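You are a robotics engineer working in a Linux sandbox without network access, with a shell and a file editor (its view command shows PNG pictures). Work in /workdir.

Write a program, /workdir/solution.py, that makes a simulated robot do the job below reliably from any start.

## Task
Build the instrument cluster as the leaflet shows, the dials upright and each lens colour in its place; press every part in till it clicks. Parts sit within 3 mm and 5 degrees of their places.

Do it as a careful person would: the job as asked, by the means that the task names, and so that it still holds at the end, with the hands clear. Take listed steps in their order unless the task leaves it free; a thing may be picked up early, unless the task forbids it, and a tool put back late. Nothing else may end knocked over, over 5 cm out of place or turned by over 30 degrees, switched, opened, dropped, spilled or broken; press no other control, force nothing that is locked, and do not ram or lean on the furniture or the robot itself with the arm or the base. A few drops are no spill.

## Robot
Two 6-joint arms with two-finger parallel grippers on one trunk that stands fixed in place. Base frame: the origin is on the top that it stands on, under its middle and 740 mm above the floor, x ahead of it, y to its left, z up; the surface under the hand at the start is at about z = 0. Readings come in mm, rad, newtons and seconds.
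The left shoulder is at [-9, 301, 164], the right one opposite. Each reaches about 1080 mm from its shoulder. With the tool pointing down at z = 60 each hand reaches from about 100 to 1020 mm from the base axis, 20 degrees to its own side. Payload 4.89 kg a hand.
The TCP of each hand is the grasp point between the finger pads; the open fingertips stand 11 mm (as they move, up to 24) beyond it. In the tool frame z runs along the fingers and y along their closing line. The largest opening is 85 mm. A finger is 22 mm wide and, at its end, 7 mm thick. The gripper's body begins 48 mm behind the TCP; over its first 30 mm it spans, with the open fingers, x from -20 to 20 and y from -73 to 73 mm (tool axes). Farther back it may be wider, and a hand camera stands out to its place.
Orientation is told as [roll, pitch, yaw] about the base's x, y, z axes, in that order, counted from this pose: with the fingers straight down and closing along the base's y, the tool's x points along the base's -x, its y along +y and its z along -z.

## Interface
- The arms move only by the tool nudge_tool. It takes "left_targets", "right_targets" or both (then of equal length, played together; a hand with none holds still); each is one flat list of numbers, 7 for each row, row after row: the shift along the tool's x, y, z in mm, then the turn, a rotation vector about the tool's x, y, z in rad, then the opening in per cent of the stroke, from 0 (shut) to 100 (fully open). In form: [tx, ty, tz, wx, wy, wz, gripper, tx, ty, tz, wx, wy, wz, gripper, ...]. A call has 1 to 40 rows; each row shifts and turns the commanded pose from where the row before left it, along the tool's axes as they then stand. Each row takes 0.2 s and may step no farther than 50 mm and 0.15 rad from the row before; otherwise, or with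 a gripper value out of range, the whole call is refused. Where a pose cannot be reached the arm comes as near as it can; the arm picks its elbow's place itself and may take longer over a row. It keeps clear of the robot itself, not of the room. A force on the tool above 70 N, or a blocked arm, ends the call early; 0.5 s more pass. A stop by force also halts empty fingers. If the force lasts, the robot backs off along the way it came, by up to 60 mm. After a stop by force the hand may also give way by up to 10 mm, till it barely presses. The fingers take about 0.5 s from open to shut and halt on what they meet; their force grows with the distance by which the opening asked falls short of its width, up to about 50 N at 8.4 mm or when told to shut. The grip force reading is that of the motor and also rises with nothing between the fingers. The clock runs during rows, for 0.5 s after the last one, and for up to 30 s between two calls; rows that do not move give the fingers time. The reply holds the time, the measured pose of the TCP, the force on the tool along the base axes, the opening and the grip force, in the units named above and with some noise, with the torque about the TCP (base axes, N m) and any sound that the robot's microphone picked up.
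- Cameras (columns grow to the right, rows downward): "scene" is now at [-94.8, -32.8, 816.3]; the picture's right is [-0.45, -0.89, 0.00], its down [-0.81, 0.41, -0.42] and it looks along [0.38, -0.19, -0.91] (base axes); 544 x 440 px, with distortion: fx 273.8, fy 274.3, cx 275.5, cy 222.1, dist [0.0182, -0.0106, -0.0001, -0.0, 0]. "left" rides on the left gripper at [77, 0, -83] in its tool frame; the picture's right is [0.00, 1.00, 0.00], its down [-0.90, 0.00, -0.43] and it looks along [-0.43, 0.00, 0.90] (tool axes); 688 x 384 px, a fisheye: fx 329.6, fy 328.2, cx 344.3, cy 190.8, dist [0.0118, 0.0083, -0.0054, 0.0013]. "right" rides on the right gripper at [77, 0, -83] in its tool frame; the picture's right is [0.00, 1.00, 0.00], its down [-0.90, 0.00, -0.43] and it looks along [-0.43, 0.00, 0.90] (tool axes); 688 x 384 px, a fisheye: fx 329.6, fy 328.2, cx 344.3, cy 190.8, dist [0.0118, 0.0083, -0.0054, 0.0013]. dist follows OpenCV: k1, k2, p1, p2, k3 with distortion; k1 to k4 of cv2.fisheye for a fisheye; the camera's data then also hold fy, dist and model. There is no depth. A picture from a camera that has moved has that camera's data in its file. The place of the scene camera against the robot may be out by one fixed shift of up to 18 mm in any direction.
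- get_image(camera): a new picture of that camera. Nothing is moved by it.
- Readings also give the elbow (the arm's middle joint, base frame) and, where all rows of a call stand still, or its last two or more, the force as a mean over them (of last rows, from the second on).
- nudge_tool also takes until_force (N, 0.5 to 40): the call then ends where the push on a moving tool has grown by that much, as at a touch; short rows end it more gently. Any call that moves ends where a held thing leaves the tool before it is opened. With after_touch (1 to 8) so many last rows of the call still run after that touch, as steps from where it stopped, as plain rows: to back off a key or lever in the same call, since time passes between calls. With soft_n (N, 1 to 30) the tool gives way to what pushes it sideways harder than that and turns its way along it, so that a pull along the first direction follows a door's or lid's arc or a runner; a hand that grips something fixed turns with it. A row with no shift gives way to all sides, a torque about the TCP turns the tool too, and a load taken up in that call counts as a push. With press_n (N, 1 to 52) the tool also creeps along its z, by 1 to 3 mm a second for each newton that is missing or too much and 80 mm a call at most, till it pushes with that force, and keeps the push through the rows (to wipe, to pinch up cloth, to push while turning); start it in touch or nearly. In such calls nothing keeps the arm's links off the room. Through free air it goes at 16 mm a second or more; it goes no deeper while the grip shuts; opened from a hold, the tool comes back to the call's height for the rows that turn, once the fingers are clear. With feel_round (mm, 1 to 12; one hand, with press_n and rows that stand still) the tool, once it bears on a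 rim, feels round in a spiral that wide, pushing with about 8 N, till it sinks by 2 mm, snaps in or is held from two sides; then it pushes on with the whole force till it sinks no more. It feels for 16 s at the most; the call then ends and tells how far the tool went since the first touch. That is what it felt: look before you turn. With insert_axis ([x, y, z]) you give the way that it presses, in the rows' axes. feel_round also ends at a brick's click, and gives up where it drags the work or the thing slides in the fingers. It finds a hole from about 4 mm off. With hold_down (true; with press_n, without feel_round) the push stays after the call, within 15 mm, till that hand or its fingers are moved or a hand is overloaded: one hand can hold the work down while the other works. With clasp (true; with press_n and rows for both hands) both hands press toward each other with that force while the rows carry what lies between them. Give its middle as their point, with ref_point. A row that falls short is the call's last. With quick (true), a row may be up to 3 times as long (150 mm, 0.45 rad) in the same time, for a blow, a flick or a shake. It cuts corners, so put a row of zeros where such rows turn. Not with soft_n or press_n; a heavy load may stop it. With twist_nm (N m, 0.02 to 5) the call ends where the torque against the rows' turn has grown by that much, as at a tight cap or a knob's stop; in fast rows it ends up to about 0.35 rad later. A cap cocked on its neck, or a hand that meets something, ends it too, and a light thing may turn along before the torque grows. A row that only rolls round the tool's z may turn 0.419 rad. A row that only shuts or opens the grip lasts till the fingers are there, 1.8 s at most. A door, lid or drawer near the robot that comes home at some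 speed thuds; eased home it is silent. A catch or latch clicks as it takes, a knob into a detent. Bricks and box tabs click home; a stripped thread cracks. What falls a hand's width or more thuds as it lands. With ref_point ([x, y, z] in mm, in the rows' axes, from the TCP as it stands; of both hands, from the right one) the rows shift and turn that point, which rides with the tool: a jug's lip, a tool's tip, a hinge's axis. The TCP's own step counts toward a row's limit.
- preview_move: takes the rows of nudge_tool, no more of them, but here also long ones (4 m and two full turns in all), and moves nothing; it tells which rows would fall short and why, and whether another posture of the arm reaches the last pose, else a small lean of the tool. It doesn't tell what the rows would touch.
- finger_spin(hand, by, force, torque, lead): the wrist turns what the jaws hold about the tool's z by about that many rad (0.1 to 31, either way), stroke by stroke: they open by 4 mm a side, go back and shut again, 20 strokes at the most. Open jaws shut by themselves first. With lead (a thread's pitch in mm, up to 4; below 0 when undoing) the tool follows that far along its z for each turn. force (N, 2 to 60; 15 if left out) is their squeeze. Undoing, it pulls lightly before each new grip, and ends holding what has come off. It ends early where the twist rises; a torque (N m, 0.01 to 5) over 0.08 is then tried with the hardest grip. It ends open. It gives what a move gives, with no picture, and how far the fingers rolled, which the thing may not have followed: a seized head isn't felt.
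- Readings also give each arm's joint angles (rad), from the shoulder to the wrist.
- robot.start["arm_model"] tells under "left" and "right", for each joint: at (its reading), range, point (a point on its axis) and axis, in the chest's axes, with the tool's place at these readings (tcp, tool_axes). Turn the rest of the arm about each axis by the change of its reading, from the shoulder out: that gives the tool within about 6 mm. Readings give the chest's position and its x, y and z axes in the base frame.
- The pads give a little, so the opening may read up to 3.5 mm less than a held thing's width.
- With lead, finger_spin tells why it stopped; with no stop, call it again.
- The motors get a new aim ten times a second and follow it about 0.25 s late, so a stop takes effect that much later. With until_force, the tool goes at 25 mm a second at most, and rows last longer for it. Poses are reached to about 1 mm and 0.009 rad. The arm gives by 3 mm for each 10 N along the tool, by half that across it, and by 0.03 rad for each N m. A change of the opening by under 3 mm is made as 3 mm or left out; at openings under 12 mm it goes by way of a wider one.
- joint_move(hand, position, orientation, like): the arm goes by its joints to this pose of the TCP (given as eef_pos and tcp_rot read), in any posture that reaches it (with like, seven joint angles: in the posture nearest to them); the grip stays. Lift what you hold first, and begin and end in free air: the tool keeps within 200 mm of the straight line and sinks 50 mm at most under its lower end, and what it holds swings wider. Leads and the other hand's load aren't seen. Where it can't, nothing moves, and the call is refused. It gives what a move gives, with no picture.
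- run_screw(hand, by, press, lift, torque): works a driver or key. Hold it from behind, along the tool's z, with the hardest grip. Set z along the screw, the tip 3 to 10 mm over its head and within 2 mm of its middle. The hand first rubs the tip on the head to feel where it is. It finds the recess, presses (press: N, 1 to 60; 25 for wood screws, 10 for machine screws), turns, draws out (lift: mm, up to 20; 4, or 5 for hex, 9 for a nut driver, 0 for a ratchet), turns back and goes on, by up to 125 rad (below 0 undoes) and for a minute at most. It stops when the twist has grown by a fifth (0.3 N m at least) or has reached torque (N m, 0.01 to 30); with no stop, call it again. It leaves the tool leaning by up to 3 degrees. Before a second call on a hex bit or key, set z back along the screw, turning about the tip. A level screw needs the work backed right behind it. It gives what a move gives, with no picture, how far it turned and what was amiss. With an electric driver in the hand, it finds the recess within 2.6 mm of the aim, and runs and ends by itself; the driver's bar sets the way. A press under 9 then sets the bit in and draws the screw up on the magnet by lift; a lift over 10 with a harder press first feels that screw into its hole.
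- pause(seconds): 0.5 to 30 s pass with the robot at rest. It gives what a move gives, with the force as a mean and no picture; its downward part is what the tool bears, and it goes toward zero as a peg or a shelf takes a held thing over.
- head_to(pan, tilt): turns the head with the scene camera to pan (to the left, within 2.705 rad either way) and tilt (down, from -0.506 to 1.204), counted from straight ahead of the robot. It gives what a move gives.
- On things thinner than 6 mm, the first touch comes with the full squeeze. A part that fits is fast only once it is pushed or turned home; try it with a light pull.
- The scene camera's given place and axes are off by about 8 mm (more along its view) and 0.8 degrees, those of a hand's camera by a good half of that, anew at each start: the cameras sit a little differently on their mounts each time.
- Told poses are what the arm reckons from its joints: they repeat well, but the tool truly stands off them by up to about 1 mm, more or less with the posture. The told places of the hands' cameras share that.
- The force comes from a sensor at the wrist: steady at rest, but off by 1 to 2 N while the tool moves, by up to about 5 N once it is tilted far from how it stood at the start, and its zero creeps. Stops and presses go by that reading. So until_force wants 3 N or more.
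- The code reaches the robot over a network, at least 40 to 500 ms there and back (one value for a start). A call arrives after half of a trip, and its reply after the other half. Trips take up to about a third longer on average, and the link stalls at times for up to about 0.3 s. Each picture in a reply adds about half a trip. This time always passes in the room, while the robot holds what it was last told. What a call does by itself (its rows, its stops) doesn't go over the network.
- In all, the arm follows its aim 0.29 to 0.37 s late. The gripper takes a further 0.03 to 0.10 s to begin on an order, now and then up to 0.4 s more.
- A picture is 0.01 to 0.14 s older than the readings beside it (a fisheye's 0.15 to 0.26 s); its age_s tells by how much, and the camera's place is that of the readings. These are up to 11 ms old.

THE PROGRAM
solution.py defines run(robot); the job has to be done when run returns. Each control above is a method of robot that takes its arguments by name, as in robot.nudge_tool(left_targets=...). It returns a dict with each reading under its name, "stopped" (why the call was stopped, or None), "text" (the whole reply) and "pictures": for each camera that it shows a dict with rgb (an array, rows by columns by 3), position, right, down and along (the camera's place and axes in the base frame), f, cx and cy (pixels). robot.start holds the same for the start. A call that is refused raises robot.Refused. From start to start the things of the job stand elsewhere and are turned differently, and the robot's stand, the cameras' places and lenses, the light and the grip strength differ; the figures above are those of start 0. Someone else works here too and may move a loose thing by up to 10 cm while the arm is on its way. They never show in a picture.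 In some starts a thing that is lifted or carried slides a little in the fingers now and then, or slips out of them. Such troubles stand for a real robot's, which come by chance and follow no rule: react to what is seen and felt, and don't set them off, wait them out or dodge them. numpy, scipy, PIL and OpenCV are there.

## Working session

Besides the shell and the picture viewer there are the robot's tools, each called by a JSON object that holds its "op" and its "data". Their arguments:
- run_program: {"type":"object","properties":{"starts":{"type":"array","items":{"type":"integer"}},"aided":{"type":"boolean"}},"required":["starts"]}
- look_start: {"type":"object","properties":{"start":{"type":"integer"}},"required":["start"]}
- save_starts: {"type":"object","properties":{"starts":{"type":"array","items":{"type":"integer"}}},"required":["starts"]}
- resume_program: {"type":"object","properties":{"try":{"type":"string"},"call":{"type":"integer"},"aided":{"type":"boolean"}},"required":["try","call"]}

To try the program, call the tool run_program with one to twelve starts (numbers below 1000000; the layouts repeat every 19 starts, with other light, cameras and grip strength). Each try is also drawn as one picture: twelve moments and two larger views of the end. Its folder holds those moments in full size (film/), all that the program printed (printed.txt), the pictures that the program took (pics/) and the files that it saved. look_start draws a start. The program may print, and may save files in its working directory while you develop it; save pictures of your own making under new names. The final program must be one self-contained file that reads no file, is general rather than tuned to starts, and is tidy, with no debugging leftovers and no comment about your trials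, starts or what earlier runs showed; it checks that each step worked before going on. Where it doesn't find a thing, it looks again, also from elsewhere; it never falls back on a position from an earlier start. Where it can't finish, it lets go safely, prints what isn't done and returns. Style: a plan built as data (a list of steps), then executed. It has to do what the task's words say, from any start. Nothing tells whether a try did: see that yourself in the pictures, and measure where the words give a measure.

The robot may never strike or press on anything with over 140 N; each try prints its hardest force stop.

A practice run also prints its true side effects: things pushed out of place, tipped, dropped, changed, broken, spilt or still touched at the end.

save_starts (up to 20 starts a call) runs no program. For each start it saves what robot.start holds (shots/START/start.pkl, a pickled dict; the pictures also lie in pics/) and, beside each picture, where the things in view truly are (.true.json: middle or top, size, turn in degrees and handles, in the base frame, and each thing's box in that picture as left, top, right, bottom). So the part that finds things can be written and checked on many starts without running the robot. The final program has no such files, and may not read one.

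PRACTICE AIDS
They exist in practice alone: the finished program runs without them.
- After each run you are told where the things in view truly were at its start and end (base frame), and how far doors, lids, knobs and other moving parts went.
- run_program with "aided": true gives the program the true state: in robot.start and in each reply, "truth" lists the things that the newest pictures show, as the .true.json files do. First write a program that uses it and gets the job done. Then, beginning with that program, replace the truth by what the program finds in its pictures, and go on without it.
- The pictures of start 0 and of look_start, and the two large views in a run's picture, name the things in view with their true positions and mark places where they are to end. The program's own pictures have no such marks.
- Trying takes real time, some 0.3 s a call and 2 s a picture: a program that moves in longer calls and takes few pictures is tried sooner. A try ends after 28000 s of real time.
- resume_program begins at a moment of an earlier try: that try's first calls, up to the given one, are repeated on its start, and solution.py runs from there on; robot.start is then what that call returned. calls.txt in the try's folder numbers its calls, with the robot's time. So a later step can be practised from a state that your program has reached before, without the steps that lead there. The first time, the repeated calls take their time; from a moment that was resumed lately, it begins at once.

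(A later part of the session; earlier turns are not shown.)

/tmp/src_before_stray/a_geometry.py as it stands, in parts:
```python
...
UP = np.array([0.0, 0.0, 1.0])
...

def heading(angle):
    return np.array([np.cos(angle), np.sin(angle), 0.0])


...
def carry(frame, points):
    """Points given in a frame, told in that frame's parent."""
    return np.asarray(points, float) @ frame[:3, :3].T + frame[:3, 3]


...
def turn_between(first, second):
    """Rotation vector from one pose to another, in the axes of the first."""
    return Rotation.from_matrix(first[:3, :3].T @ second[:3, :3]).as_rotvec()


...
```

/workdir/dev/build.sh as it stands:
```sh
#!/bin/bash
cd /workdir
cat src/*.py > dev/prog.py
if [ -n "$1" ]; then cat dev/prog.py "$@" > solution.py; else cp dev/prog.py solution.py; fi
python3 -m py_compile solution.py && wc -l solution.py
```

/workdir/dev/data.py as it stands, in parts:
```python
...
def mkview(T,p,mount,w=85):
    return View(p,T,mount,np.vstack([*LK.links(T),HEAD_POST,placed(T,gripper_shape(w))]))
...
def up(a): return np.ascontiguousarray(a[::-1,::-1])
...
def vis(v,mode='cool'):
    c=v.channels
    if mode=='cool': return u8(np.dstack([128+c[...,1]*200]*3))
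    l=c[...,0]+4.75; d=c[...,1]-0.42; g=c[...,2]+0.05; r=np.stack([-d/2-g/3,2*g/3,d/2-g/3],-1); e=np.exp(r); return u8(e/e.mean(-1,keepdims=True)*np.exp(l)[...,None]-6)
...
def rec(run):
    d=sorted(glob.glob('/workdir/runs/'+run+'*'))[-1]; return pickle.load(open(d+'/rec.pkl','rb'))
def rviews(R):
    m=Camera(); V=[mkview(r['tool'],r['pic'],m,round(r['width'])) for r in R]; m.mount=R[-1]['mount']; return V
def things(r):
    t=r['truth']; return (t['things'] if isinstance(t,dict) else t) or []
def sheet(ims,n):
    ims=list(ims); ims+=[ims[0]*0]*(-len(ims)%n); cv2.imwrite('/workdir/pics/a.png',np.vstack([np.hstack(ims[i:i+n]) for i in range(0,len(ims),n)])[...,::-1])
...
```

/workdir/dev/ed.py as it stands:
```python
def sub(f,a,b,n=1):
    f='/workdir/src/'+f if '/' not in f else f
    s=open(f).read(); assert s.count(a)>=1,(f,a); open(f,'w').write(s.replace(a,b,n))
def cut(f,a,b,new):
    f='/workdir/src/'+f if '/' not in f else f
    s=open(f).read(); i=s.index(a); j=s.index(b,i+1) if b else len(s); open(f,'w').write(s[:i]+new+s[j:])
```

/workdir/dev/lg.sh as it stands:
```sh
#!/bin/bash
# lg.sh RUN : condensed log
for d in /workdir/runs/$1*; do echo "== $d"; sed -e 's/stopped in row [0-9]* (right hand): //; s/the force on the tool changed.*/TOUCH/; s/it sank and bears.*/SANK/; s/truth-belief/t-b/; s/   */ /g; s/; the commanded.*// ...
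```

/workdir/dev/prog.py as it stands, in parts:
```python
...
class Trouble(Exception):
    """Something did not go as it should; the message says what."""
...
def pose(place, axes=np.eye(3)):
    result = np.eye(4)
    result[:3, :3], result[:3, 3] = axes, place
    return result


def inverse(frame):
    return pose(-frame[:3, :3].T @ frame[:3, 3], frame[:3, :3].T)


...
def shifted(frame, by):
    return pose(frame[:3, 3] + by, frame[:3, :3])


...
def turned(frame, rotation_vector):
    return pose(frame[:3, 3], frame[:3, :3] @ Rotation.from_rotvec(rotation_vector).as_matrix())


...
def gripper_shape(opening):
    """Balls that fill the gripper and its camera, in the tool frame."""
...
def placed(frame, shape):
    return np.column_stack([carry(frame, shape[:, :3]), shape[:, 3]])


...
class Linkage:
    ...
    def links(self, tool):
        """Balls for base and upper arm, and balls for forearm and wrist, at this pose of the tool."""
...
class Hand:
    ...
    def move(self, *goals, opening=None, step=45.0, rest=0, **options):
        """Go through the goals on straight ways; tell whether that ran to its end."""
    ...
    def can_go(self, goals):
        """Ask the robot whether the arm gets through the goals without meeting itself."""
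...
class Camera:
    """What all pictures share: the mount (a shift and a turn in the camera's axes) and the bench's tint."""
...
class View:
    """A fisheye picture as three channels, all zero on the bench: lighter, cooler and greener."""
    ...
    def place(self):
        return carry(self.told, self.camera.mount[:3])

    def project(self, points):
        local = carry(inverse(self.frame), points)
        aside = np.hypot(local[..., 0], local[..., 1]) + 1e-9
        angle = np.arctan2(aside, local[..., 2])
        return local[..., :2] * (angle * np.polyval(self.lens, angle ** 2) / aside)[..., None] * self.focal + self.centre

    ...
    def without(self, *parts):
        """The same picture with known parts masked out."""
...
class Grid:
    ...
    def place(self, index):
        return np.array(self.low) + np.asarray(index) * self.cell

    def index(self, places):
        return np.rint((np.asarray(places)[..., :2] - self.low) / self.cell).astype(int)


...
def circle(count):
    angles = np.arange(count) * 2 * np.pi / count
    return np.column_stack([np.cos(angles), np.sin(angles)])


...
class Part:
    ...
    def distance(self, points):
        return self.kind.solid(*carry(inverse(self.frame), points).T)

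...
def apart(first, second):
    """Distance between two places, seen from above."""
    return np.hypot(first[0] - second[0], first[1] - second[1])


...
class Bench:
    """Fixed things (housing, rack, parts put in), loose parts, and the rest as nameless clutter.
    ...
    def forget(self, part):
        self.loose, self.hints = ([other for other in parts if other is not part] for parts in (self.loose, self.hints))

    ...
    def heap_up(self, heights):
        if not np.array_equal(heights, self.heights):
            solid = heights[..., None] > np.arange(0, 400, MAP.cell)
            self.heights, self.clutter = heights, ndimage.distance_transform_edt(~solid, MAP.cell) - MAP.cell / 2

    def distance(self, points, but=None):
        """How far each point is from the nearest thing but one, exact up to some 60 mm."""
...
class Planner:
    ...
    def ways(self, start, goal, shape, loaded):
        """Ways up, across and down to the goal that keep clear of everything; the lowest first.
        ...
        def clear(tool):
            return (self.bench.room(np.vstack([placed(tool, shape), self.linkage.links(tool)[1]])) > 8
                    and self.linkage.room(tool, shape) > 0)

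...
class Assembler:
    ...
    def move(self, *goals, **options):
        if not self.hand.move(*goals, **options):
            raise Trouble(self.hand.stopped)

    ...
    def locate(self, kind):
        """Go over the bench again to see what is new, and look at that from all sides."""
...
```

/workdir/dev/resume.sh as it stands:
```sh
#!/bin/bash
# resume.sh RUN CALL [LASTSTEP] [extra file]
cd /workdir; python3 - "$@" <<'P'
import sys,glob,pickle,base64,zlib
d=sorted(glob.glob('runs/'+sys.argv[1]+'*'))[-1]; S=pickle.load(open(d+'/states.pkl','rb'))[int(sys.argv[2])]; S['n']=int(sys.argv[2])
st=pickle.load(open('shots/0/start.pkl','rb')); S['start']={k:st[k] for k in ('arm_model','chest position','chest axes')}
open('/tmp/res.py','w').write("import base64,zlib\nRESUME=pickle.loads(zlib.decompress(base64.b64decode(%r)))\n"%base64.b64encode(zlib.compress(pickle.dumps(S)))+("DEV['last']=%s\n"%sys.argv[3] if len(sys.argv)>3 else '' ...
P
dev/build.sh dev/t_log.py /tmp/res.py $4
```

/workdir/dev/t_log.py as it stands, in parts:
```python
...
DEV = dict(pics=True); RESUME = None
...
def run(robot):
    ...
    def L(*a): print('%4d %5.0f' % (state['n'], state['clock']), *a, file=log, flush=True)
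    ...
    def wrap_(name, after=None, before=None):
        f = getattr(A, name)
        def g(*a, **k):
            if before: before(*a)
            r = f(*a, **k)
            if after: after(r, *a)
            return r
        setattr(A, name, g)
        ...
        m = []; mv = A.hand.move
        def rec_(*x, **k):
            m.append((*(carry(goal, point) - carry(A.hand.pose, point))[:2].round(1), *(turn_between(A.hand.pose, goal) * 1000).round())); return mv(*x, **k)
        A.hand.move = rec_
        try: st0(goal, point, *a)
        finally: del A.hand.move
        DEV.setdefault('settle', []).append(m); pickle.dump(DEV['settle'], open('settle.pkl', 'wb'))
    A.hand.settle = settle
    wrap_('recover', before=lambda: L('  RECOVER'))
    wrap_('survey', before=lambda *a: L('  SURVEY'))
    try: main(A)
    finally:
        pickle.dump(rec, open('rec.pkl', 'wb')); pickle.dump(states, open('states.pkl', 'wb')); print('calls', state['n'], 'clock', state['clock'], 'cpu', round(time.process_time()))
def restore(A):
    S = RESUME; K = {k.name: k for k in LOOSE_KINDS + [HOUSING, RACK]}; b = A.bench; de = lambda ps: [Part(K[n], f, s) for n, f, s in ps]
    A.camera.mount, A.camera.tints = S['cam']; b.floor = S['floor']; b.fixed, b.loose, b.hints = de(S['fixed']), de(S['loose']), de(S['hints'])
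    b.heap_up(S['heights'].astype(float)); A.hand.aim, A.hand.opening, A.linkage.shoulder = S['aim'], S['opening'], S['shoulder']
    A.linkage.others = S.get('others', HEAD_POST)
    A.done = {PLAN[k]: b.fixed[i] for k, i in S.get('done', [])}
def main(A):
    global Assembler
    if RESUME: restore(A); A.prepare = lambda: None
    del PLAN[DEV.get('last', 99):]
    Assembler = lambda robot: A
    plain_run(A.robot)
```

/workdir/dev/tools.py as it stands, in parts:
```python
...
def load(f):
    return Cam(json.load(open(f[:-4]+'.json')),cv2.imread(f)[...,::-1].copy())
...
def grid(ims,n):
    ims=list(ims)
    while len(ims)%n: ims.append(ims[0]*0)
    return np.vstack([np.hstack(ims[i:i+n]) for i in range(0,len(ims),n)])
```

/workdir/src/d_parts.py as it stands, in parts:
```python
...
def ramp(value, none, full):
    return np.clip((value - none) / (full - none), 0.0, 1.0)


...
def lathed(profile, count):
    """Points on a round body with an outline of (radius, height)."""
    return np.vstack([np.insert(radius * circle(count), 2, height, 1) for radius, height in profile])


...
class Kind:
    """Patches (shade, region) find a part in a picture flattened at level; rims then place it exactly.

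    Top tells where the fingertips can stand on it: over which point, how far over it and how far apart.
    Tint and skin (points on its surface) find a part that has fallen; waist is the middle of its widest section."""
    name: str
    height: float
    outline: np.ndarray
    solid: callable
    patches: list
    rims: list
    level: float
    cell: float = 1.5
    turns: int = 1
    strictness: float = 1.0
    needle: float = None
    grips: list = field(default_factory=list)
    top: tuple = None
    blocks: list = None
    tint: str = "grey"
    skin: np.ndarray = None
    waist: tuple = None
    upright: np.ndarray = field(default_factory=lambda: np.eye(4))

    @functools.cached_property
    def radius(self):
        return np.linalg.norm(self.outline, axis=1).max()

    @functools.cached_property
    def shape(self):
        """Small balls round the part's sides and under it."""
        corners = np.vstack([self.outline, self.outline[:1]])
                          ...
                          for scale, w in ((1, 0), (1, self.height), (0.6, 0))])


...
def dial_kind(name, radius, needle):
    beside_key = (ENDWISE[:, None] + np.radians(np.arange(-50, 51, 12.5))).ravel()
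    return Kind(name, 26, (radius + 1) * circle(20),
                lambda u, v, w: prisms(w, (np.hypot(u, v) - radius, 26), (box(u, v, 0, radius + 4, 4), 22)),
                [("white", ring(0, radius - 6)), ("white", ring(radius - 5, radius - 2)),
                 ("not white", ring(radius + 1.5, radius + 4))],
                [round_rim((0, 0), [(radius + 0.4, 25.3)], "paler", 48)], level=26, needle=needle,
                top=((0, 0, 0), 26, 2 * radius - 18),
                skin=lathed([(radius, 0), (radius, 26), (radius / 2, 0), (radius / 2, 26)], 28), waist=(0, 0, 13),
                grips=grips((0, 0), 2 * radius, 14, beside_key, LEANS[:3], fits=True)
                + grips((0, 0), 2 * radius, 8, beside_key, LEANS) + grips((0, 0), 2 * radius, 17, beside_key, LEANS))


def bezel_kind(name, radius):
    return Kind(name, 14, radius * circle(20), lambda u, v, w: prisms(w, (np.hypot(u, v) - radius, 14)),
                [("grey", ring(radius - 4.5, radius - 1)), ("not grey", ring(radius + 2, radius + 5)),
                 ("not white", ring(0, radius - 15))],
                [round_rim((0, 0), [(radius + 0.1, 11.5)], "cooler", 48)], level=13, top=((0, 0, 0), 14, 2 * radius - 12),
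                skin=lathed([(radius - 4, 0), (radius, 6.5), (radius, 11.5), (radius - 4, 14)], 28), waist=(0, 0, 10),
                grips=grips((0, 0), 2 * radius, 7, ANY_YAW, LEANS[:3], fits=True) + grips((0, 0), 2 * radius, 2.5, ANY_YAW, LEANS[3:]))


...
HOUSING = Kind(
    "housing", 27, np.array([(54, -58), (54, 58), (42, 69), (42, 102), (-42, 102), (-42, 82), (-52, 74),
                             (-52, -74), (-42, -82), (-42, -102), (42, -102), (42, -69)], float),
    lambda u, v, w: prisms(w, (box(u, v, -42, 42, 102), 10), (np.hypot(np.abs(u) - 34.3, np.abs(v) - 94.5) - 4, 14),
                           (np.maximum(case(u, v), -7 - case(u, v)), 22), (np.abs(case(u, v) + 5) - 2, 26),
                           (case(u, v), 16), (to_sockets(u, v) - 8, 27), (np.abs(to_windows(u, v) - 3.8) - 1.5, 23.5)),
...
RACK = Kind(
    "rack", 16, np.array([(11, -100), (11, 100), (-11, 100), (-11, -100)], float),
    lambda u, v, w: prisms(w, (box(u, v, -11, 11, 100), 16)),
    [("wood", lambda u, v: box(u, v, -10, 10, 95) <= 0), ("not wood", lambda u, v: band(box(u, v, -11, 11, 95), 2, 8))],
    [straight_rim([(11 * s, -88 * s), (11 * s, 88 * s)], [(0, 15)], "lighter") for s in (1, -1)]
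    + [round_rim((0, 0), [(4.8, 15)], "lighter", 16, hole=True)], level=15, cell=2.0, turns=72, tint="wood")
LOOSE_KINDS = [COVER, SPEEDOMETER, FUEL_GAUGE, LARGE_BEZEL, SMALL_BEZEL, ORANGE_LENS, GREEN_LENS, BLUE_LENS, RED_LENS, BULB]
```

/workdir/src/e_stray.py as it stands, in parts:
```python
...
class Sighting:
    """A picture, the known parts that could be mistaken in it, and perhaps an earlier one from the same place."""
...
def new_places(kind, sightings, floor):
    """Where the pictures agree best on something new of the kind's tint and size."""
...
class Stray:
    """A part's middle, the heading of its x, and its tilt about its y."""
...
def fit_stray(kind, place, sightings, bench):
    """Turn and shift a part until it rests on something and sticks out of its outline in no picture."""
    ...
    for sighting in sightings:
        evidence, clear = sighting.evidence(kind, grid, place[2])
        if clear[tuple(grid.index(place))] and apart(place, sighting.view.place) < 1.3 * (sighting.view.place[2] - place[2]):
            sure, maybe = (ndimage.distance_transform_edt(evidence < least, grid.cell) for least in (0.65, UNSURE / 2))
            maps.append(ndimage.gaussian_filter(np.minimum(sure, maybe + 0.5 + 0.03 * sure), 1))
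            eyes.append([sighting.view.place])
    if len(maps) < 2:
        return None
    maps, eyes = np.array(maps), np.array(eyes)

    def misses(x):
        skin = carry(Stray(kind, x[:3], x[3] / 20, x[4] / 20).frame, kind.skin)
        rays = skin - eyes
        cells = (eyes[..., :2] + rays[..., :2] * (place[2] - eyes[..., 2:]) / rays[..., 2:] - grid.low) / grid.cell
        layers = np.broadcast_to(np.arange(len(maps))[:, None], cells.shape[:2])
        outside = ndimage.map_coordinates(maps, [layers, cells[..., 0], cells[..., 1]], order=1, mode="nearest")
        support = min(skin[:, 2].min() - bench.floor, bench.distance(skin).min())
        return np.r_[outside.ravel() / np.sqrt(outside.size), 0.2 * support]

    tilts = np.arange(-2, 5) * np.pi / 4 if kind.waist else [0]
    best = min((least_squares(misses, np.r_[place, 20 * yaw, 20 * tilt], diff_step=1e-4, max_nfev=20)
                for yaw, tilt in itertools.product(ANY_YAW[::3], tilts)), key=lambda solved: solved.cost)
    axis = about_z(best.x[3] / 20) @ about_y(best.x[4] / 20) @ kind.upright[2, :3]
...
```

```bash
cd /workdir/dev; python3 - <<'P'
from ed import *
f='/workdir/dev/t_log.py'
sub(f,"""    wrap_('recover', before=lambda: L('  RECOVER'))
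""","""    def truth_of(kind):
        t = {}
        for r in rec[-25:]:
            for x in (r['truth']['things'] if isinstance(r['truth'], dict) else r['truth']) or []:
                if kind.name in x['name']: t[x['name'], tuple(np.round(np.array(x['centre']) / 6))] = x
        return list(t.values())
    def located(r, kind):
        s = r[0]; t = min(truth_of(kind) or [None], key=lambda x: x and np.linalg.norm(np.array(x['centre']) - s.middle))
        L('  LOCATED', kind.name, s.middle.round(1), 'yaw', round(np.degrees(s.yaw)), 'tilt', round(np.degrees(s.tilt)), 'misfit %.2f' % s.misfit, 'TRUE', t and {k: v for k, v in t.items() if k in ('centre', 'yaw', 'tilt', 'foot_top_z')}, 'cpu', round(time.process_time()))
    def locating(kind):
        L('  LOCATE', kind.name, 'cpu', round(time.process_time())); b = A.bench; ser = lambda ps: [(p.kind.name, p.frame, p.score) for p in ps]
        DEV.setdefault('locates', []).append(dict(n=state['n'], kind=kind.name, fixed=ser(b.fixed), loose=ser(b.loose), floor=b.floor, heights=b.heights.astype('f2'), cam=(A.camera.mount, A.camera.tints),
            memories=[(v.tool, v.channels.astype('f2'), v.clear, v.told, [p.kind.name for p in f], [p.frame for p in f]) for v, f in A.memories]))
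        pickle.dump(DEV['locates'], open('locates.pkl', 'wb'))
    wrap_('locate', located, locating)
    wrap_('retrieve', lambda r, k: L('  RETRIEVED', k.name, k in A.astray))
    DEV['L'], DEV['state'] = L, state
""")
sub(f,"""    A.done = {PLAN[k]: b.fixed[i] for k, i in S.get('done', [])}
""","""    A.done = {PLAN[k]: b.fixed[i] for k, i in S.get('done', [])}
    R = pickle.load(open(S['dir'] + '/rec.pkl', 'rb')); states = pickle.load(open(S['dir'] + '/states.pkl', 'rb')); first = states[min(states)]
    def view(r): return View(r['pic'], r['tool'], A.camera, np.vstack([*A.linkage.links(r['tool']), A.linkage.others, placed(r['tool'], gripper_shape(round(r['width'])))]))
    A.memories = [(view(r).without(*de(first['loose'])), b.fixed[:2]) for r in R if r['n'] <= min(states)]
    if any(p.kind is COVER for p in b.fixed):
        del A.memories[len(SURVEY):]
        n, at = min((n, s) for n, s in states.items() if s['step'] == 8)
        if S.get('retaken'): A.memories += [(view(r).without(*de(at['loose'])), b.fixed[:10]) for r in [r for r in R if r['n'] <= n][-4:]]
""")
sub(f,"""    del PLAN[DEV.get('last', 99):]
""","""    del PLAN[DEV.get('last', 99):]
    if 'setup' in DEV: DEV['setup'](A)
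""")
f='/workdir/dev/resume.sh'
sub(f,"S['n']=int(sys.argv[2])","S['n']=int(sys.argv[2]); S['dir']='/workdir/'+d; S['retaken']=int(sys.argv[1][:3])>34")
P
sed -n '/^ *329/,/^ *350/p' /workdir/runs/033_start85/log.txt | cut -c1-220; sed -n '335,345p' /workdir/runs/033_start85/calls.txt | cut -c1-200; cat /workdir/runs/034_start85/printed.txt | head
```

```text
 329   666 STEP small bezel the right window
 333   671   take at [ 163 -131    1] az45 lean0.00 w48 fit1 edge0 room5.0 free40 score 1.00
 337   679   gripped 47.7
 339   682     {} [ 334.3 -262.4  109.9] F [ 0.  1. -1.] w 0.0 [] stopped in row 12 (right hand): the held thing left the tool; the commanded pose is now the measured one
 339   682   SAY The small bezel for the right window: stopped in row 12 (right hand): the held thing left the tool; the commanded pose is now the measured one.
 339   682   RECOVER
 340   683   SURVEY
 381   744   take at [ 163 -190    1] az30 lean0.15 w48 fit1 edge0 room5.0 free40 score 1.00
 387   754   SAY The small bezel for the right window: the fingers closed to 44 mm instead of 48.
 387   754   RECOVER
 392   760   take at [ 164 -191    1] az59 lean0.15 w48 fit1 edge0 room5.0 free40 score 1.00
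 398   771   SAY The small bezel for the right window: the fingers closed to 43 mm instead of 48.
 398   771   RECOVER
 403   778   take at [ 165 -191    1] az0 lean0.15 w48 fit1 edge0 room5.0 free40 score 1.00
 409   788   SAY The small bezel for the right window: the fingers closed to 41 mm instead of 48.
 409   788   RECOVER
 414   796   take at [ 166 -191    1] az90 lean0.15 w48 fit1 edge0 room5.0 free40 score 0.96
 420   806   SAY The small bezel for the right window: the fingers closed to 43 mm instead of 48.
 420   806   RECOVER
 425   812   take at [ 168 -191    1] az-240 lean0.15 w48 fit1 edge0 room5.0 free40 score 0.96
 429   819     {} [ 166.9 -188.4   32.8] F [-2. -0.  5.] w 41.1 [] stopped in row 1 (right hand): the force on the tool passed its limit at 70 N (the readings are from after the stop); the commanded pose is now the me
 429   819   SAY The small bezel for the right window: stopped in row 1 (right hand): the force on the tool passed its limit at 70 N (the readings are from after the stop); the commanded pose is now the measured one.
 429   819   RECOVER
 434   828   take at [ 169 -194    1] az-29 lean0.15 w48 fit1 edge0 room5.0 free36 score 1.00
 440   839   SAY The small bezel for the right window: the fingers closed to 41 mm instead of 48.
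 440   839   RECOVER
 445   846   take at [ 168 -194    1] az-44 lean-0.15 w48 fit1 edge0 room5.0 free40 score 1.00
 451   856   SAY The small bezel for the right window: the fingers closed to 41 mm instead of 48.
 451   856   RECOVER
 452   858   SAY Stopped: the small bezel would not go into the right window.
 453   860   SAY Not done: the small bezel is not in the right window.
 453   860   SAY Not done: the green lens is not in hole 2.
 453   860   SAY Not done: the red lens is not in hole 4.
 453   860   SAY Not done: the orange lens is not in hole 1.
 453   860   SAY Not done: the blue lens is not in hole 3.
 453   860   SAY Not done: the orange lens is not in hole 5.
 453   860   SAY calls 453 clock 860.2 cpu 67
335 674.8 s nudge_tool
336 677.2 s nudge_tool
337 678.6 s nudge_tool
338 678.9 s preview_move
339 681.9 s nudge_tool
340 683.3 s nudge_tool
341 684.9 s nudge_tool
342 685.0 s preview_move
343 688.3 s nudge_tool
344 689.3 s nudge_tool
345 689.4 s get_image
/workdir/runs/034_start85 True True
```

```bash
cd /workdir; cat > /tmp/x1.py <<'P'
def _setup(A):
    k = SMALL_BEZEL
    A.hand.aim, A.hand.opening = A.hand.pose, 0.0
    for p in list(A.bench.loose):
        if p.kind is k: A.bench.forget(p)
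    A.astray.add(k)
DEV['setup'] = _setup
P
dev/resume.sh 033_start85 329 10 /tmp/x1.py
```

```text
1757 solution.py
```

{"op": "resume_program", "data": {"try": "runs/033_start85", "call": 339, "aided": true}}

```text
start 85: the program ran to its end; ended at 1434 s after 432 calls; force stops 1, the hardest at 70 N; side effects: none; picture: runs/035_start85/film.png
truly, at the start (base frame, mm): warning bulb middle [185.0, -194.0, 6.0], turned 46.0 degrees; warning bulb middle [400.0, 0.0, 6.0], turned 134.0 degrees; warning bulb middle [188.0, -339.0, 6.0], turned 37.0 degrees; warning bulb middle [149.0, 13.0, 6.0], turned 3.0 degrees; speedometer middle [266.0, -82.0, 13.0], turned 173.0 degrees; fuel gauge middle [229.0, 63.0, 13.0], turned -147.0 degrees; cluster cover middle [231.0, -456.0, 20.0], turned 18.0 degrees; large bezel middle [466.0, -149.0, 7.0], turned 25.0 degrees; small bezel middle [163.0, -130.0, 7.0], turned -9.0 degrees; orange lens middle [480.0, -387.0, 8.0], turned 8.0 degrees; green lens middle [263.0, -348.0, 8.0], turned -143.0 degrees; blue lens middle [433.0, -216.0, 8.0], turned -178.0 degrees; red lens middle [442.0, -261.0, 8.0], turned -61.0 degrees; orange lens middle [379.0, -96.0, 8.0], turned 19.0 degrees; leaflet middle [625.0, -283.0, 133.0], turned -92.0 degrees; footrest nut middle [313.0, 85.0, 7.0], turned -90.0 degrees
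truly, at the end (base frame, mm): warning bulb middle [307.0, -223.0, 32.0], turned 59.0 degrees; warning bulb middle [307.0, -191.0, 32.0], turned -76.0 degrees; warning bulb middle [307.0, -287.0, 32.0], turned 59.0 degrees; warning bulb middle [307.0, -319.0, 32.0], turned 59.0 degrees; speedometer middle [356.0, -220.0, 29.0], turned -91.0 degrees; fuel gauge middle [356.0, -297.0, 29.0], turned -93.0 degrees; cluster cover middle [339.0, -255.0, 42.0], turned -90.0 degrees; large bezel middle [354.0, -220.0, 50.0], turned 26.0 degrees; small bezel middle [165.0, -192.0, 7.0], turned -73.0 degrees; orange lens middle [480.0, -387.0, 8.0], turned 8.0 degrees; green lens middle [263.0, -348.0, 8.0], turned -143.0 degrees; blue lens middle [433.0, -216.0, 8.0], turned -178.0 degrees; red lens middle [442.0, -261.0, 8.0], turned -61.0 degrees; orange lens middle [379.0, -96.0, 8.0], turned 19.0 degrees; footrest nut middle [313.0, 85.0, 7.0], turned -90.0 degrees; clamp nut middle [233.0, 140.0, 6.0], turned -90.0 degrees
The small bezel for the right window: the fingers closed to 41 mm instead of 48.
The small bezel for the right window: the fingers closed to 41 mm instead of 48.
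The small bezel for the right window: the fingers closed to 44 mm instead of 48.
The small bezel for the right window: the fingers closed to 41 mm instead of 48.
The small bezel for the right window: the fingers closed to 41 mm instead of 48.
The small bezel for the right window: the fingers closed to 41 mm instead of 48.
Stopped: the small bezel would not go into the right window.
Not done: the small bezel is not in the right window.
calls 761 clock 1434.0 cpu 152
```

```bash
cd /workdir; dev/lg.sh 035 | head -60
```

```text
== /workdir/runs/035_start85
 329 0 STEP small bezel the right window
 329 0 LOCATE small bezel cpu 2
 374 755 preview: right hand would fall short: row 4, 5, 6, 7, 8, 9, 10, 11, 12, 13, 14, 15, 16, 17, 18, 19, 20, 21 (row 4: the arm would meet the r
 375 755 preview: right hand would fall short: row 4, 5, 6, 7, 8, 9, 10, 11, 12, 13, 14, 15, 16, 17, 18, 19, 20, 21 (row 4: the arm would meet the r
   (3 previews)
 389 783 LOCATED small bezel [ 164.6 -188.9 6.8] yaw 42 tilt 0 misfit 0.54 TRUE {'centre': [164.0, -189.0, 7.0], 'yaw': -72.0, 'tilt': 180, 'foot_top_z': [0.0, 14.0]} cpu 26
 389 783 RETRIEVED small bezel False
 393 794 take at [ 163 -189 1] az30 lean0.15 w48 fit1 edge0 room5.0 free40 score 1.00
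 400 806 SAY The small bezel for the right window: the fingers closed to 41 mm instead of 48.
 401 808 LOCATE small bezel cpu 28
 446 880 preview: right hand would fall short: row 4, 5, 6, 7, 8, 9, 10, 11, 12, 13, 14, 15, 16, 17, 18, 19, 20, 21 (row 4: the arm would meet the r
 447 880 preview: right hand would fall short: row 4, 5, 6, 7, 8, 9, 10, 11, 12, 13, 14, 15, 16, 17, 18, 19, 20, 21 (row 4: the arm would meet the r
   (3 previews)
 461 908 LOCATED small bezel [ 164.7 -188.9 6.7] yaw 135 tilt 0 misfit 0.55 TRUE {'centre': [164.0, -189.0, 7.0], 'yaw': -72.0, 'tilt': 180, 'foot_top_z': [0.0, 14.0]} cpu 53
 461 908 RETRIEVED small bezel False
 465 920 take at [ 164 -190 1] az59 lean0.15 w48 fit1 edge0 room5.0 free40 score 1.00
 472 932 SAY The small bezel for the right window: the fingers closed to 41 mm instead of 48.
 473 934 LOCATE small bezel cpu 55
 518 1004 preview: right hand would fall short: row 4, 5, 8, 9, 10, 11, 17, 18, 19, 21 (row 4: the arm would meet the robot's body; short by 3.0 mm a
 519 1004 preview: right hand would fall short: row 4, 5, 8, 9, 10, 11, 17, 18, 19, 21 (row 4: the arm would meet the robot's body; short by 3.0 mm a
   (3 previews)
 533 1033 LOCATED small bezel [ 165.4 -188.9 6.8] yaw -89 tilt 0 misfit 0.53 TRUE {'centre': [165.0, -189.0, 7.0], 'yaw': -72.0, 'tilt': 180, 'foot_top_z': [0.0, 14.0]} cpu 78
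 533 1033 RETRIEVED small bezel False
 537 1044 take at [ 164 -189 1] az0 lean0.15 w48 fit1 edge0 room5.0 free40 score 1.00
 543 1055 SAY The small bezel for the right window: the fingers closed to 44 mm instead of 48.
 544 1056 LOCATE small bezel cpu 81
 589 1128 preview: right hand would fall short: row 3, 4, 5, 6, 7, 8, 9, 10, 11, 12, 13, 14, 15, 16, 17, 18, 19, 20, 21 (row 3: the arm would meet th
 590 1128 preview: right hand would fall short: row 3, 4, 5, 6, 7, 8, 9, 10, 11, 12, 13, 14, 15, 16, 17, 18, 19, 20, 21 (row 3: the arm would meet th
   (3 previews)
 604 1157 LOCATED small bezel [ 165.3 -191.6 6.8] yaw 125 tilt 0 misfit 0.54 TRUE {'centre': [165.0, -189.0, 7.0], 'yaw': -72.0, 'tilt': 180, 'foot_top_z': [0.0, 14.0]} cpu 104
 604 1157 RETRIEVED small bezel False
 608 1170 take at [ 165 -192 1] az90 lean0.15 w48 fit1 edge0 room5.0 free40 score 0.95
 615 1181 SAY The small bezel for the right window: the fingers closed to 41 mm instead of 48.
 616 1182 LOCATE small bezel cpu 107
 661 1250 preview: right hand would fall short: row 4, 8, 9, 10, 11, 12, 13, 14, 15, 16, 17, 18, 19, 20, 21 (row 4: the arm would meet the robot's bo
 662 1250 preview: right hand would fall short: row 4, 8, 9, 10, 11, 12, 13, 14, 15, 16, 17, 18, 19, 20, 21 (row 4: the arm would meet the robot's bo
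   (3 previews)
 676 1279 LOCATED small bezel [ 165.6 -191.6 6.8] yaw 0 tilt 0 misfit 0.59 TRUE {'centre': [165.0, -192.0, 7.0], 'yaw': -73.0, 'tilt': 180, 'foot_top_z': [0.0, 14.0]} cpu 126
 676 1279 RETRIEVED small bezel False
 680 1292 take at [ 166 -193 1] az-240 lean0.15 w48 fit1 edge0 room5.0 free40 score 0.99
 687 1305 SAY The small bezel for the right window: the fingers closed to 41 mm instead of 48.
 688 1306 LOCATE small bezel cpu 129
 733 1378 preview: right hand would fall short: row 4, 8, 9, 10, 11, 12, 13, 14, 15, 16, 17, 18, 19, 20, 21 (row 4: the arm would meet the robot's bo
 734 1378 preview: right hand would fall short: row 4, 8, 9, 10, 11, 12, 13, 14, 15, 16, 17, 18, 19, 20, 21 (row 4: the arm would meet the robot's bo
   (3 previews)
 748 1406 LOCATED small bezel [ 166.2 -191.9 6.8] yaw 0 tilt 0 misfit 0.55 TRUE {'centre': [166.0, -192.0, 7.0], 'yaw': -73.0, 'tilt': 180, 'foot_top_z': [0.0, 14.0]} cpu 149
 748 1406 RETRIEVED small bezel False
 752 1417 take at [ 164 -191 1] az-44 lean-0.15 w48 fit1 edge0 room5.0 free40 score 1.00
 759 1430 SAY The small bezel for the right window: the fingers closed to 41 mm instead of 48.
 760 1431 SAY Stopped: the small bezel would not go into the right window.
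 761 1434 SAY Not done: the small bezel is not in the right window.
 761 1434 SAY calls 761 clock 1434.0 cpu 152
```

```bash
cd /workdir/dev; cat > v.py <<'P'
from data import *
R=rec('035'); R=[r for r in R if 374<r['n']<=389]; V=rviews(R)
ims=[]
def crop(v,c,h,size=400,mode='rgb'):
    px=v.project(np.array(c,float)); d=np.linalg.norm(v.place-c); hh=h/d*330
    g=np.stack(np.meshgrid(np.linspace(-hh,hh,size),np.linspace(-hh,hh,size)),-1)+px
    return up(cv2.remap(vis(v,mode),g.astype('f4'),None,cv2.INTER_CUBIC))
for v in V:
    print(v.place.round(), np.degrees(np.arccos((v.place-[164.6,-188.9,7])[2]/np.linalg.norm(v.place-[164.6,-188.9,7]))).round())
    ims.append(crop(v,[164.6,-188.9,7],40))
sheet(ims,3)
P
python3 v.py
```

```text
[ 255. -252.  128.] 42.0
[132. -81. 128.] 43.0
[ 245. -190.  173.] 26.0
```

View /workdir/pics/a.png

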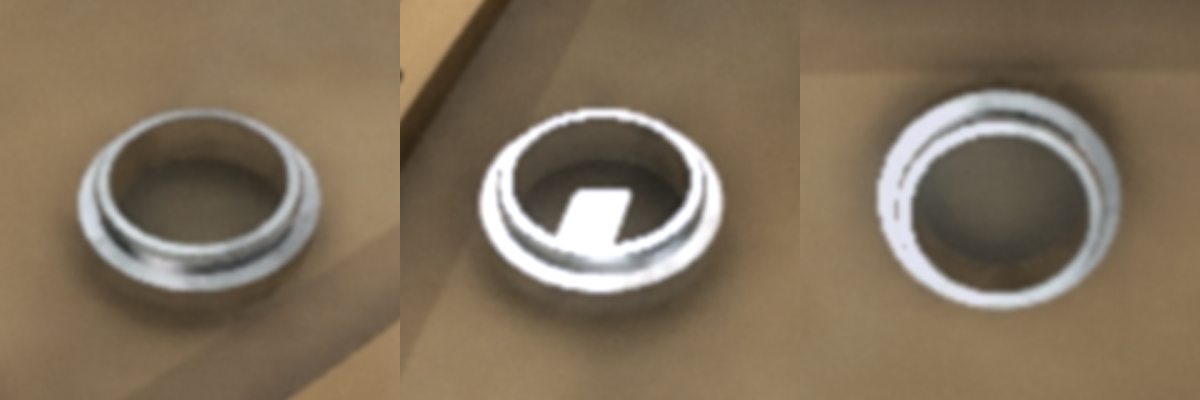

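```bash
cd /workdir/dev
cat >> data.py <<'P'
def crop(v,c,h,size=300,mode='rgb',pts=None):
    c=np.array(c,float); px=v.project(c); d=np.linalg.norm(v.place-c); hh=h/d*330
    g=np.stack(np.meshgrid(np.linspace(-hh,hh,size),np.linspace(-hh,hh,size)),-1)+px
    im=cv2.remap(vis(v,mode),g.astype('f4'),None,cv2.INTER_CUBIC)
    if pts is not None:
        for q in v.project(pts): cv2.circle(im,tuple(int(x) for x in ((q-px+hh)/(2*hh)*(size-1)).round()),1,(255,0,255),-1)
    return up(im)
P
cat > v.py <<'P'
from data import *
R=rec('033_start85'); V=rviews(R); ims=[]
for name,h in (('small bezel',36),('large bezel',40),('fuel gauge',40)):
    c=[]
    for v,r in zip(V,R):
        for t in things(r):
            if name in t['name'] and t['foot_top_z'][0]<1 and not t.get('tilt'):
                p=np.array(t['centre'],float); d=np.linalg.norm(v.place-p); ang=np.degrees(np.arccos((v.place-p)[2]/d)); px=v.project(p)
                if 30<ang<60 and 40<px[0]<650 and 40<px[1]<340 and v.clear[int(px[1]),int(px[0])]: c.append((d,ang,v,p))
    c.sort(key=lambda x:x[0])
    for d,ang,v,p in c[:4]: ims.append(crop(v,p,h)); print(name,round(d),round(ang))
sheet(ims,4)
P
python3 v.py
```

```text
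small bezel 202 35
small bezel 225 38
small bezel 232 44
small bezel 301 48
large bezel 258 40
large bezel 270 39
large bezel 293 53
large bezel 319 47
fuel gauge 241 45
fuel gauge 253 48
fuel gauge 431 44
fuel gauge 443 46
```

View /workdir/pics/a.png

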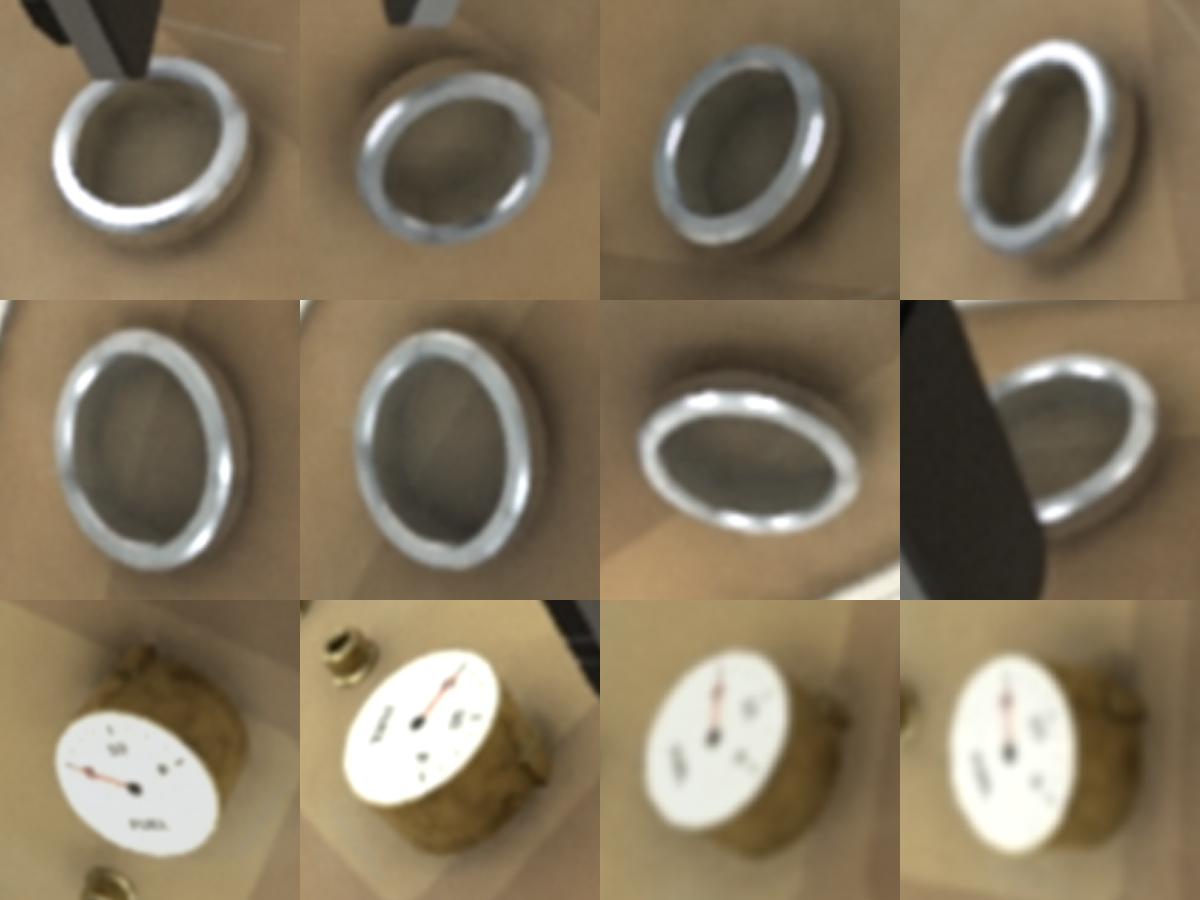

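```bash
cd /workdir/dev; python3 - <<'P'
from ed import *
sub('d_parts.py',"""    Tint and skin (points on its surface) find a part that has fallen; waist is the middle of its widest section.\"\"\"""",
"""    Tint and skin (points on its surface) find a part that has fallen; waist is the middle of its widest section.
    Bare metal mirrors the bench unless it faces upward, so its skin comes with normals: longer ones where it is matt.\"\"\"""")
sub('d_parts.py',"""    skin: np.ndarray = None
""","""    skin: np.ndarray = None
    normals: np.ndarray = None
""")
sub('d_parts.py',"""                skin=lathed([(radius, 0), (radius, 26), (radius / 2, 0), (radius / 2, 26)], 28), waist=(0, 0, 13),
""","""                skin=lathed([(radius - 1, 0), (radius, 1), (radius, 13), (radius, 25), (radius - 0.5, 26), (radius / 2, 26)], 24),
                normals=lathed([(0, -1), (1, 0), (1, 0), (1, 0), (0, 3), (0, 3)], 24), waist=(0, 0, 13),
""")
sub('d_parts.py',"""                skin=lathed([(radius - 4, 0), (radius, 6.5), (radius, 11.5), (radius - 4, 14)], 28), waist=(0, 0, 10),
""","""                skin=lathed([(radius - 4.5, 0), (radius - 3.5, 1), (radius - 0.7, 6), (radius, 7), (radius, 11),
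                             (radius - 0.7, 12.7), (radius - 4, 14)], 24),
                normals=lathed([(0, -1), (1, 0), (0, -1), (1, 0), (1, 0), (0.5, 0.85), (0, 1)], 24), waist=(0, 0, 9),
""")
cut('e_stray.py',"    def misses(x):\n        skin = carry(Stray","    tilts =","""    def misses(x):
        frame = Stray(kind, x[:3], x[3] / 20, x[4] / 20).frame
        skin = carry(frame, kind.skin)
        rays = skin - eyes
        cells = (eyes[..., :2] + rays[..., :2] * (place[2] - eyes[..., 2:]) / rays[..., 2:] - grid.low) / grid.cell
        layers = np.broadcast_to(np.arange(len(maps))[:, None], cells.shape[:2])
        outside = ndimage.map_coordinates(maps, [layers, cells[..., 0], cells[..., 1]], order=1, mode="nearest")
        shows = np.ones(outside.shape) if kind.normals is None else ramp(halfway @ frame[:3, :3] @ kind.normals.T, 0.65, 0.85)
        support = min(skin[:, 2].min() - bench.floor, bench.distance(skin).min())
        return np.r_[(shows * outside).ravel() / (np.linalg.norm(shows) + 1e-9), 0.2 * support]

""")
sub('e_stray.py',"""    maps, eyes = np.array(maps), np.array(eyes)
""","""    maps, eyes = np.array(maps), np.array(eyes)
    halfway = unit(unit(eyes[:, 0] - place) + UP)
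""")
sub('a_geometry.py',"""def heading(angle):""","""def unit(vectors):
    return vectors / np.linalg.norm(vectors, axis=-1, keepdims=True)


def heading(angle):""")
P
./build.sh
cat > stray.py <<'P'
"""offline replay of locate() records"""
from data import *
import time
K={k.name:k for k in LOOSE_KINDS+[HOUSING,RACK]}
def cases(run):
    out=[]
    for d in sorted(glob.glob('/workdir/runs/'+run+'*')):
        if os.path.exists(d+'/locates.pkl'):
            out+=[(d,i) for i in range(len(pickle.load(open(d+'/locates.pkl','rb'))))]
    return out
@functools.lru_cache(2)
def load(d): return pickle.load(open(d+'/locates.pkl','rb')),pickle.load(open(d+'/rec.pkl','rb'))
class Case:
    def __init__(s,d,i):
        Ls,R=load(d); S=Ls[i]; s.name=d.split('/')[-1]+'#%d'%i; s.kind=kind=K[S['kind']]; cam=Camera(); cam.mount,cam.tints=S['cam']
        b=s.bench=Bench(); de=lambda ps:[Part(K[n],f,sc) for n,f,sc in ps]; b.floor=S['floor']; b.fixed,b.loose=de(S['fixed']),de(S['loose']); b.heap_up(S['heights'].astype(float))
        R=[r for r in R if r['n']>S['n'] and r['n']<=S.get('end',S['n']+62)]
        again=[]; k=0
        for tool,ch,clear,told,names,frames in S['memories']:
            if k<len(R) and np.linalg.norm(R[k]['tool'][:3,3]-tool[:3,3])<5 and np.linalg.norm(turn_between(R[k]['tool'],tool))<.05:
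                v=mkview(R[k]['tool'],R[k]['pic'],cam,85); o=copy.copy(v); o.channels,o.clear,o.told=ch.astype('f4'),clear,told
                again.append((v,o,[p for p in b.fixed if any(np.allclose(p.frame,f) for f in frames)])); k+=1
        s.again=again; s.close=[mkview(r['tool'],r['pic'],cam,85) for r in R[k:] if r['width']>80]
        t={}
        for r in R:
            for x in things(r):
                if kind.name in x['name']: t[tuple(np.round(np.array(x['centre'])/6))]=x
        old=[p for p in b.fixed+b.loose if p.kind is kind]
        s.truth=max(t.values(),key=lambda x:min([apart(x['centre'],p.place) for p in old]+[999]),default=None)
        s.known=b.fixed+b.loose
        s.sightings=[Sighting(v,[p for p in s.known if p not in f],o) for v,o,f in again]
def brief(t): return t and '%s yaw %d tilt %s z%s'%(t['centre'],t['yaw'],t.get('tilt',0),t['foot_top_z'])
P
cat > v.py <<'P'
from stray import *
for d,i in cases('035')[:3]:
    c=Case(d,i); t0=time.time(); pl=new_places(c.kind,c.sightings,c.bench.floor); t1=time.time()
    s=fit_stray(c.kind,pl[0],c.sightings+[Sighting(v,c.known) for v in c.close],c.bench)
    print(c.name,len(c.again),len(c.close),[p.round() for p in pl[:3]],s.middle.round(1),np.degrees([s.yaw,s.tilt]).round(),round(s.misfit,2),brief(c.truth),round(t1-t0,1),round(time.time()-t1,1))
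P
python3 v.py
```

```text
1653 solution.py
035_start85#0 9 5 [array([ 165., -187.,    8.]), array([ 618., -415.,    8.]), array([ 618., -598.,   20.])] [ 164.2 -189.2    7.7] [ 11. 180.] 0.04 [164.0, -189.0, 7.0] yaw -72 tilt 180 z[0.0, 14.0] 0.8 3.4
035_start85#1 9 5 [array([ 165., -187.,    8.])] [ 164.3 -189.1    7.7] [-38. 180.] 0.06 [164.0, -189.0, 7.0] yaw -72 tilt 180 z[0.0, 14.0] 0.8 3.6
035_start85#2 9 5 [array([ 168., -187.,    8.]), array([ 618., -427.,    8.]), array([576., 167.,  44.])] [ 165.1 -189.2    7.7] [129. 180.] 0.05 [165.0, -189.0, 7.0] yaw -72 tilt 180 z[0.0, 14.0] 0.8 3.4
```

```bash
cd /workdir; python3 - <<'P'
import sys; sys.path.insert(0,'dev')
from ed import *
f='/workdir/dev/t_log.py'
sub(f,"""    def located(r, kind):
""","""    def located(r, kind):
        DEV['locates'][-1]['end'] = state['n']; pickle.dump(DEV['locates'], open('locates.pkl', 'wb'))
""")
P
cat > dev/t_drop.py <<'P'


def _drops(A):
    """open the fingers on purpose part way through some carries"""
    rng = np.random.default_rng(int(abs(A.hand.pose[:3, 3].sum() * 10) + abs(A.robot.start['chest position'][0] * 100) + DEV.get('seed', 0)))
    L = DEV['L']; pool = DEV.get('pool', range(15)); todo = set(rng.choice(list(pool), min(DEV.get('drops', 3), len(pool)), replace=False)); now = {}
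    carry_out, go = A.carry_out, A.go
    def carrying(step):
        now['k'] = PLAN.index(step)
        return carry_out(step)
    def going(goal, then=()):
        if A.grip and now.get('k') in todo and (A.grip.fits or rng.random() < 0.3):
            way = next(A.planner.ways(A.hand.aim, goal, A.shape(), True), None)
            if way and A.hand.can_go([*way, *then]):
                todo.remove(now['k']); mode = rng.random()
                upto = len(way) - rng.integers(0, 4) if mode < DEV.get('late', 0.5) else rng.integers(2, len(way))
                A.move(*way[:max(upto, 1)], step=20)
                if rng.random() < DEV.get('wild', 0.5):
                    A.move(shifted(A.hand.aim, rng.uniform(10, 45) * UP)); A.move(turned(A.hand.aim, np.r_[rng.normal(0, 0.2, 2), 0]))
                held = A.hand.aim @ inverse(A.grip.hold); L('  DROP', A.kind.name, 'from', held[:3, 3].round())
                A.hand.move(A.hand.aim, opening=A.grip.width + 10, rest=2); A.hand.move(shifted(A.hand.aim, 30 * UP)); A.hand.move(A.hand.aim, opening=0, rest=1)
                raise Trouble('the held thing left the tool')
        return go(goal, then)
    A.carry_out, A.go = carrying, going
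DEV['setup'] = _drops
P
dev/resume.sh 033_start85 329 10 /tmp/x1.py
```

```text
1770 solution.py
```

{"op": "resume_program", "data": {"try": "runs/033_start85", "call": 339, "aided": true}}

```text
start 85: the program ran to its end; ended at 1520 s after 486 calls; force stops 0; side effects: none; picture: runs/036_start85/film.png
truly, at the start (base frame, mm): warning bulb middle [185.0, -194.0, 6.0], turned 46.0 degrees; warning bulb middle [400.0, 0.0, 6.0], turned 134.0 degrees; warning bulb middle [188.0, -339.0, 6.0], turned 37.0 degrees; warning bulb middle [149.0, 13.0, 6.0], turned 3.0 degrees; speedometer middle [266.0, -82.0, 13.0], turned 173.0 degrees; fuel gauge middle [229.0, 63.0, 13.0], turned -147.0 degrees; cluster cover middle [231.0, -456.0, 20.0], turned 18.0 degrees; large bezel middle [466.0, -149.0, 7.0], turned 25.0 degrees; small bezel middle [163.0, -130.0, 7.0], turned -9.0 degrees; orange lens middle [480.0, -387.0, 8.0], turned 8.0 degrees; green lens middle [263.0, -348.0, 8.0], turned -143.0 degrees; blue lens middle [433.0, -216.0, 8.0], turned -178.0 degrees; red lens middle [442.0, -261.0, 8.0], turned -61.0 degrees; orange lens middle [379.0, -96.0, 8.0], turned 19.0 degrees; leaflet middle [625.0, -283.0, 133.0], turned -92.0 degrees; footrest nut middle [313.0, 85.0, 7.0], turned -90.0 degrees
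truly, at the end (base frame, mm): speedometer middle [356.0, -220.0, 29.0], turned -91.0 degrees; fuel gauge middle [356.0, -297.0, 29.0], turned -93.0 degrees; cluster cover middle [339.0, -255.0, 42.0], turned -90.0 degrees; large bezel middle [354.0, -220.0, 50.0], turned 26.0 degrees; small bezel middle [353.0, -297.0, 51.0], turned -52.0 degrees; orange lens middle [480.0, -387.0, 8.0], turned 8.0 degrees; green lens middle [263.0, -348.0, 8.0], turned -143.0 degrees; blue lens middle [433.0, -216.0, 8.0], turned -178.0 degrees; red lens middle [442.0, -261.0, 8.0], turned -61.0 degrees; orange lens middle [379.0, -96.0, 8.0], turned 19.0 degrees; friction plate middle [142.0, -635.0, 12.0], turned -90.0 degrees; friction plate middle [275.0, -635.0, 12.0], turned -90.0 degrees; clutch spring middle [233.0, -741.0, 12.0], turned -90.0 degrees; lifter plate middle [138.0, -746.0, 13.0], turned -90.0 degrees; clutch spring middle [285.0, -741.0, 12.0], turned -90.0 degrees; clutch spring middle [337.0, -741.0, 12.0], turned -90.0 degrees
The small bezel for the right window: the hand cannot get at it.
The small bezel for the right window: the hand cannot get at it.
The small bezel for the right window: it is not to be found.
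The small bezel for the right window: it is not to be seen.
The small bezel for the right window: the hand cannot get at it.
The small bezel for the right window: the hand cannot get at it.
The small bezel for the right window: the hand cannot get at it.
The small bezel for the right window: the fingers came down on something.
The small bezel for the right window: the hand cannot get at it.
The small bezel for the right window: the hand cannot get at it.
The small bezel for the right window: the hand cannot get at it.
The small bezel for the right window: the hand cannot get at it.
Stopped: the small bezel would not go into the right window.
Not done: the small bezel is not in the right window.
calls 815 clock 1519.8 cpu 257
```

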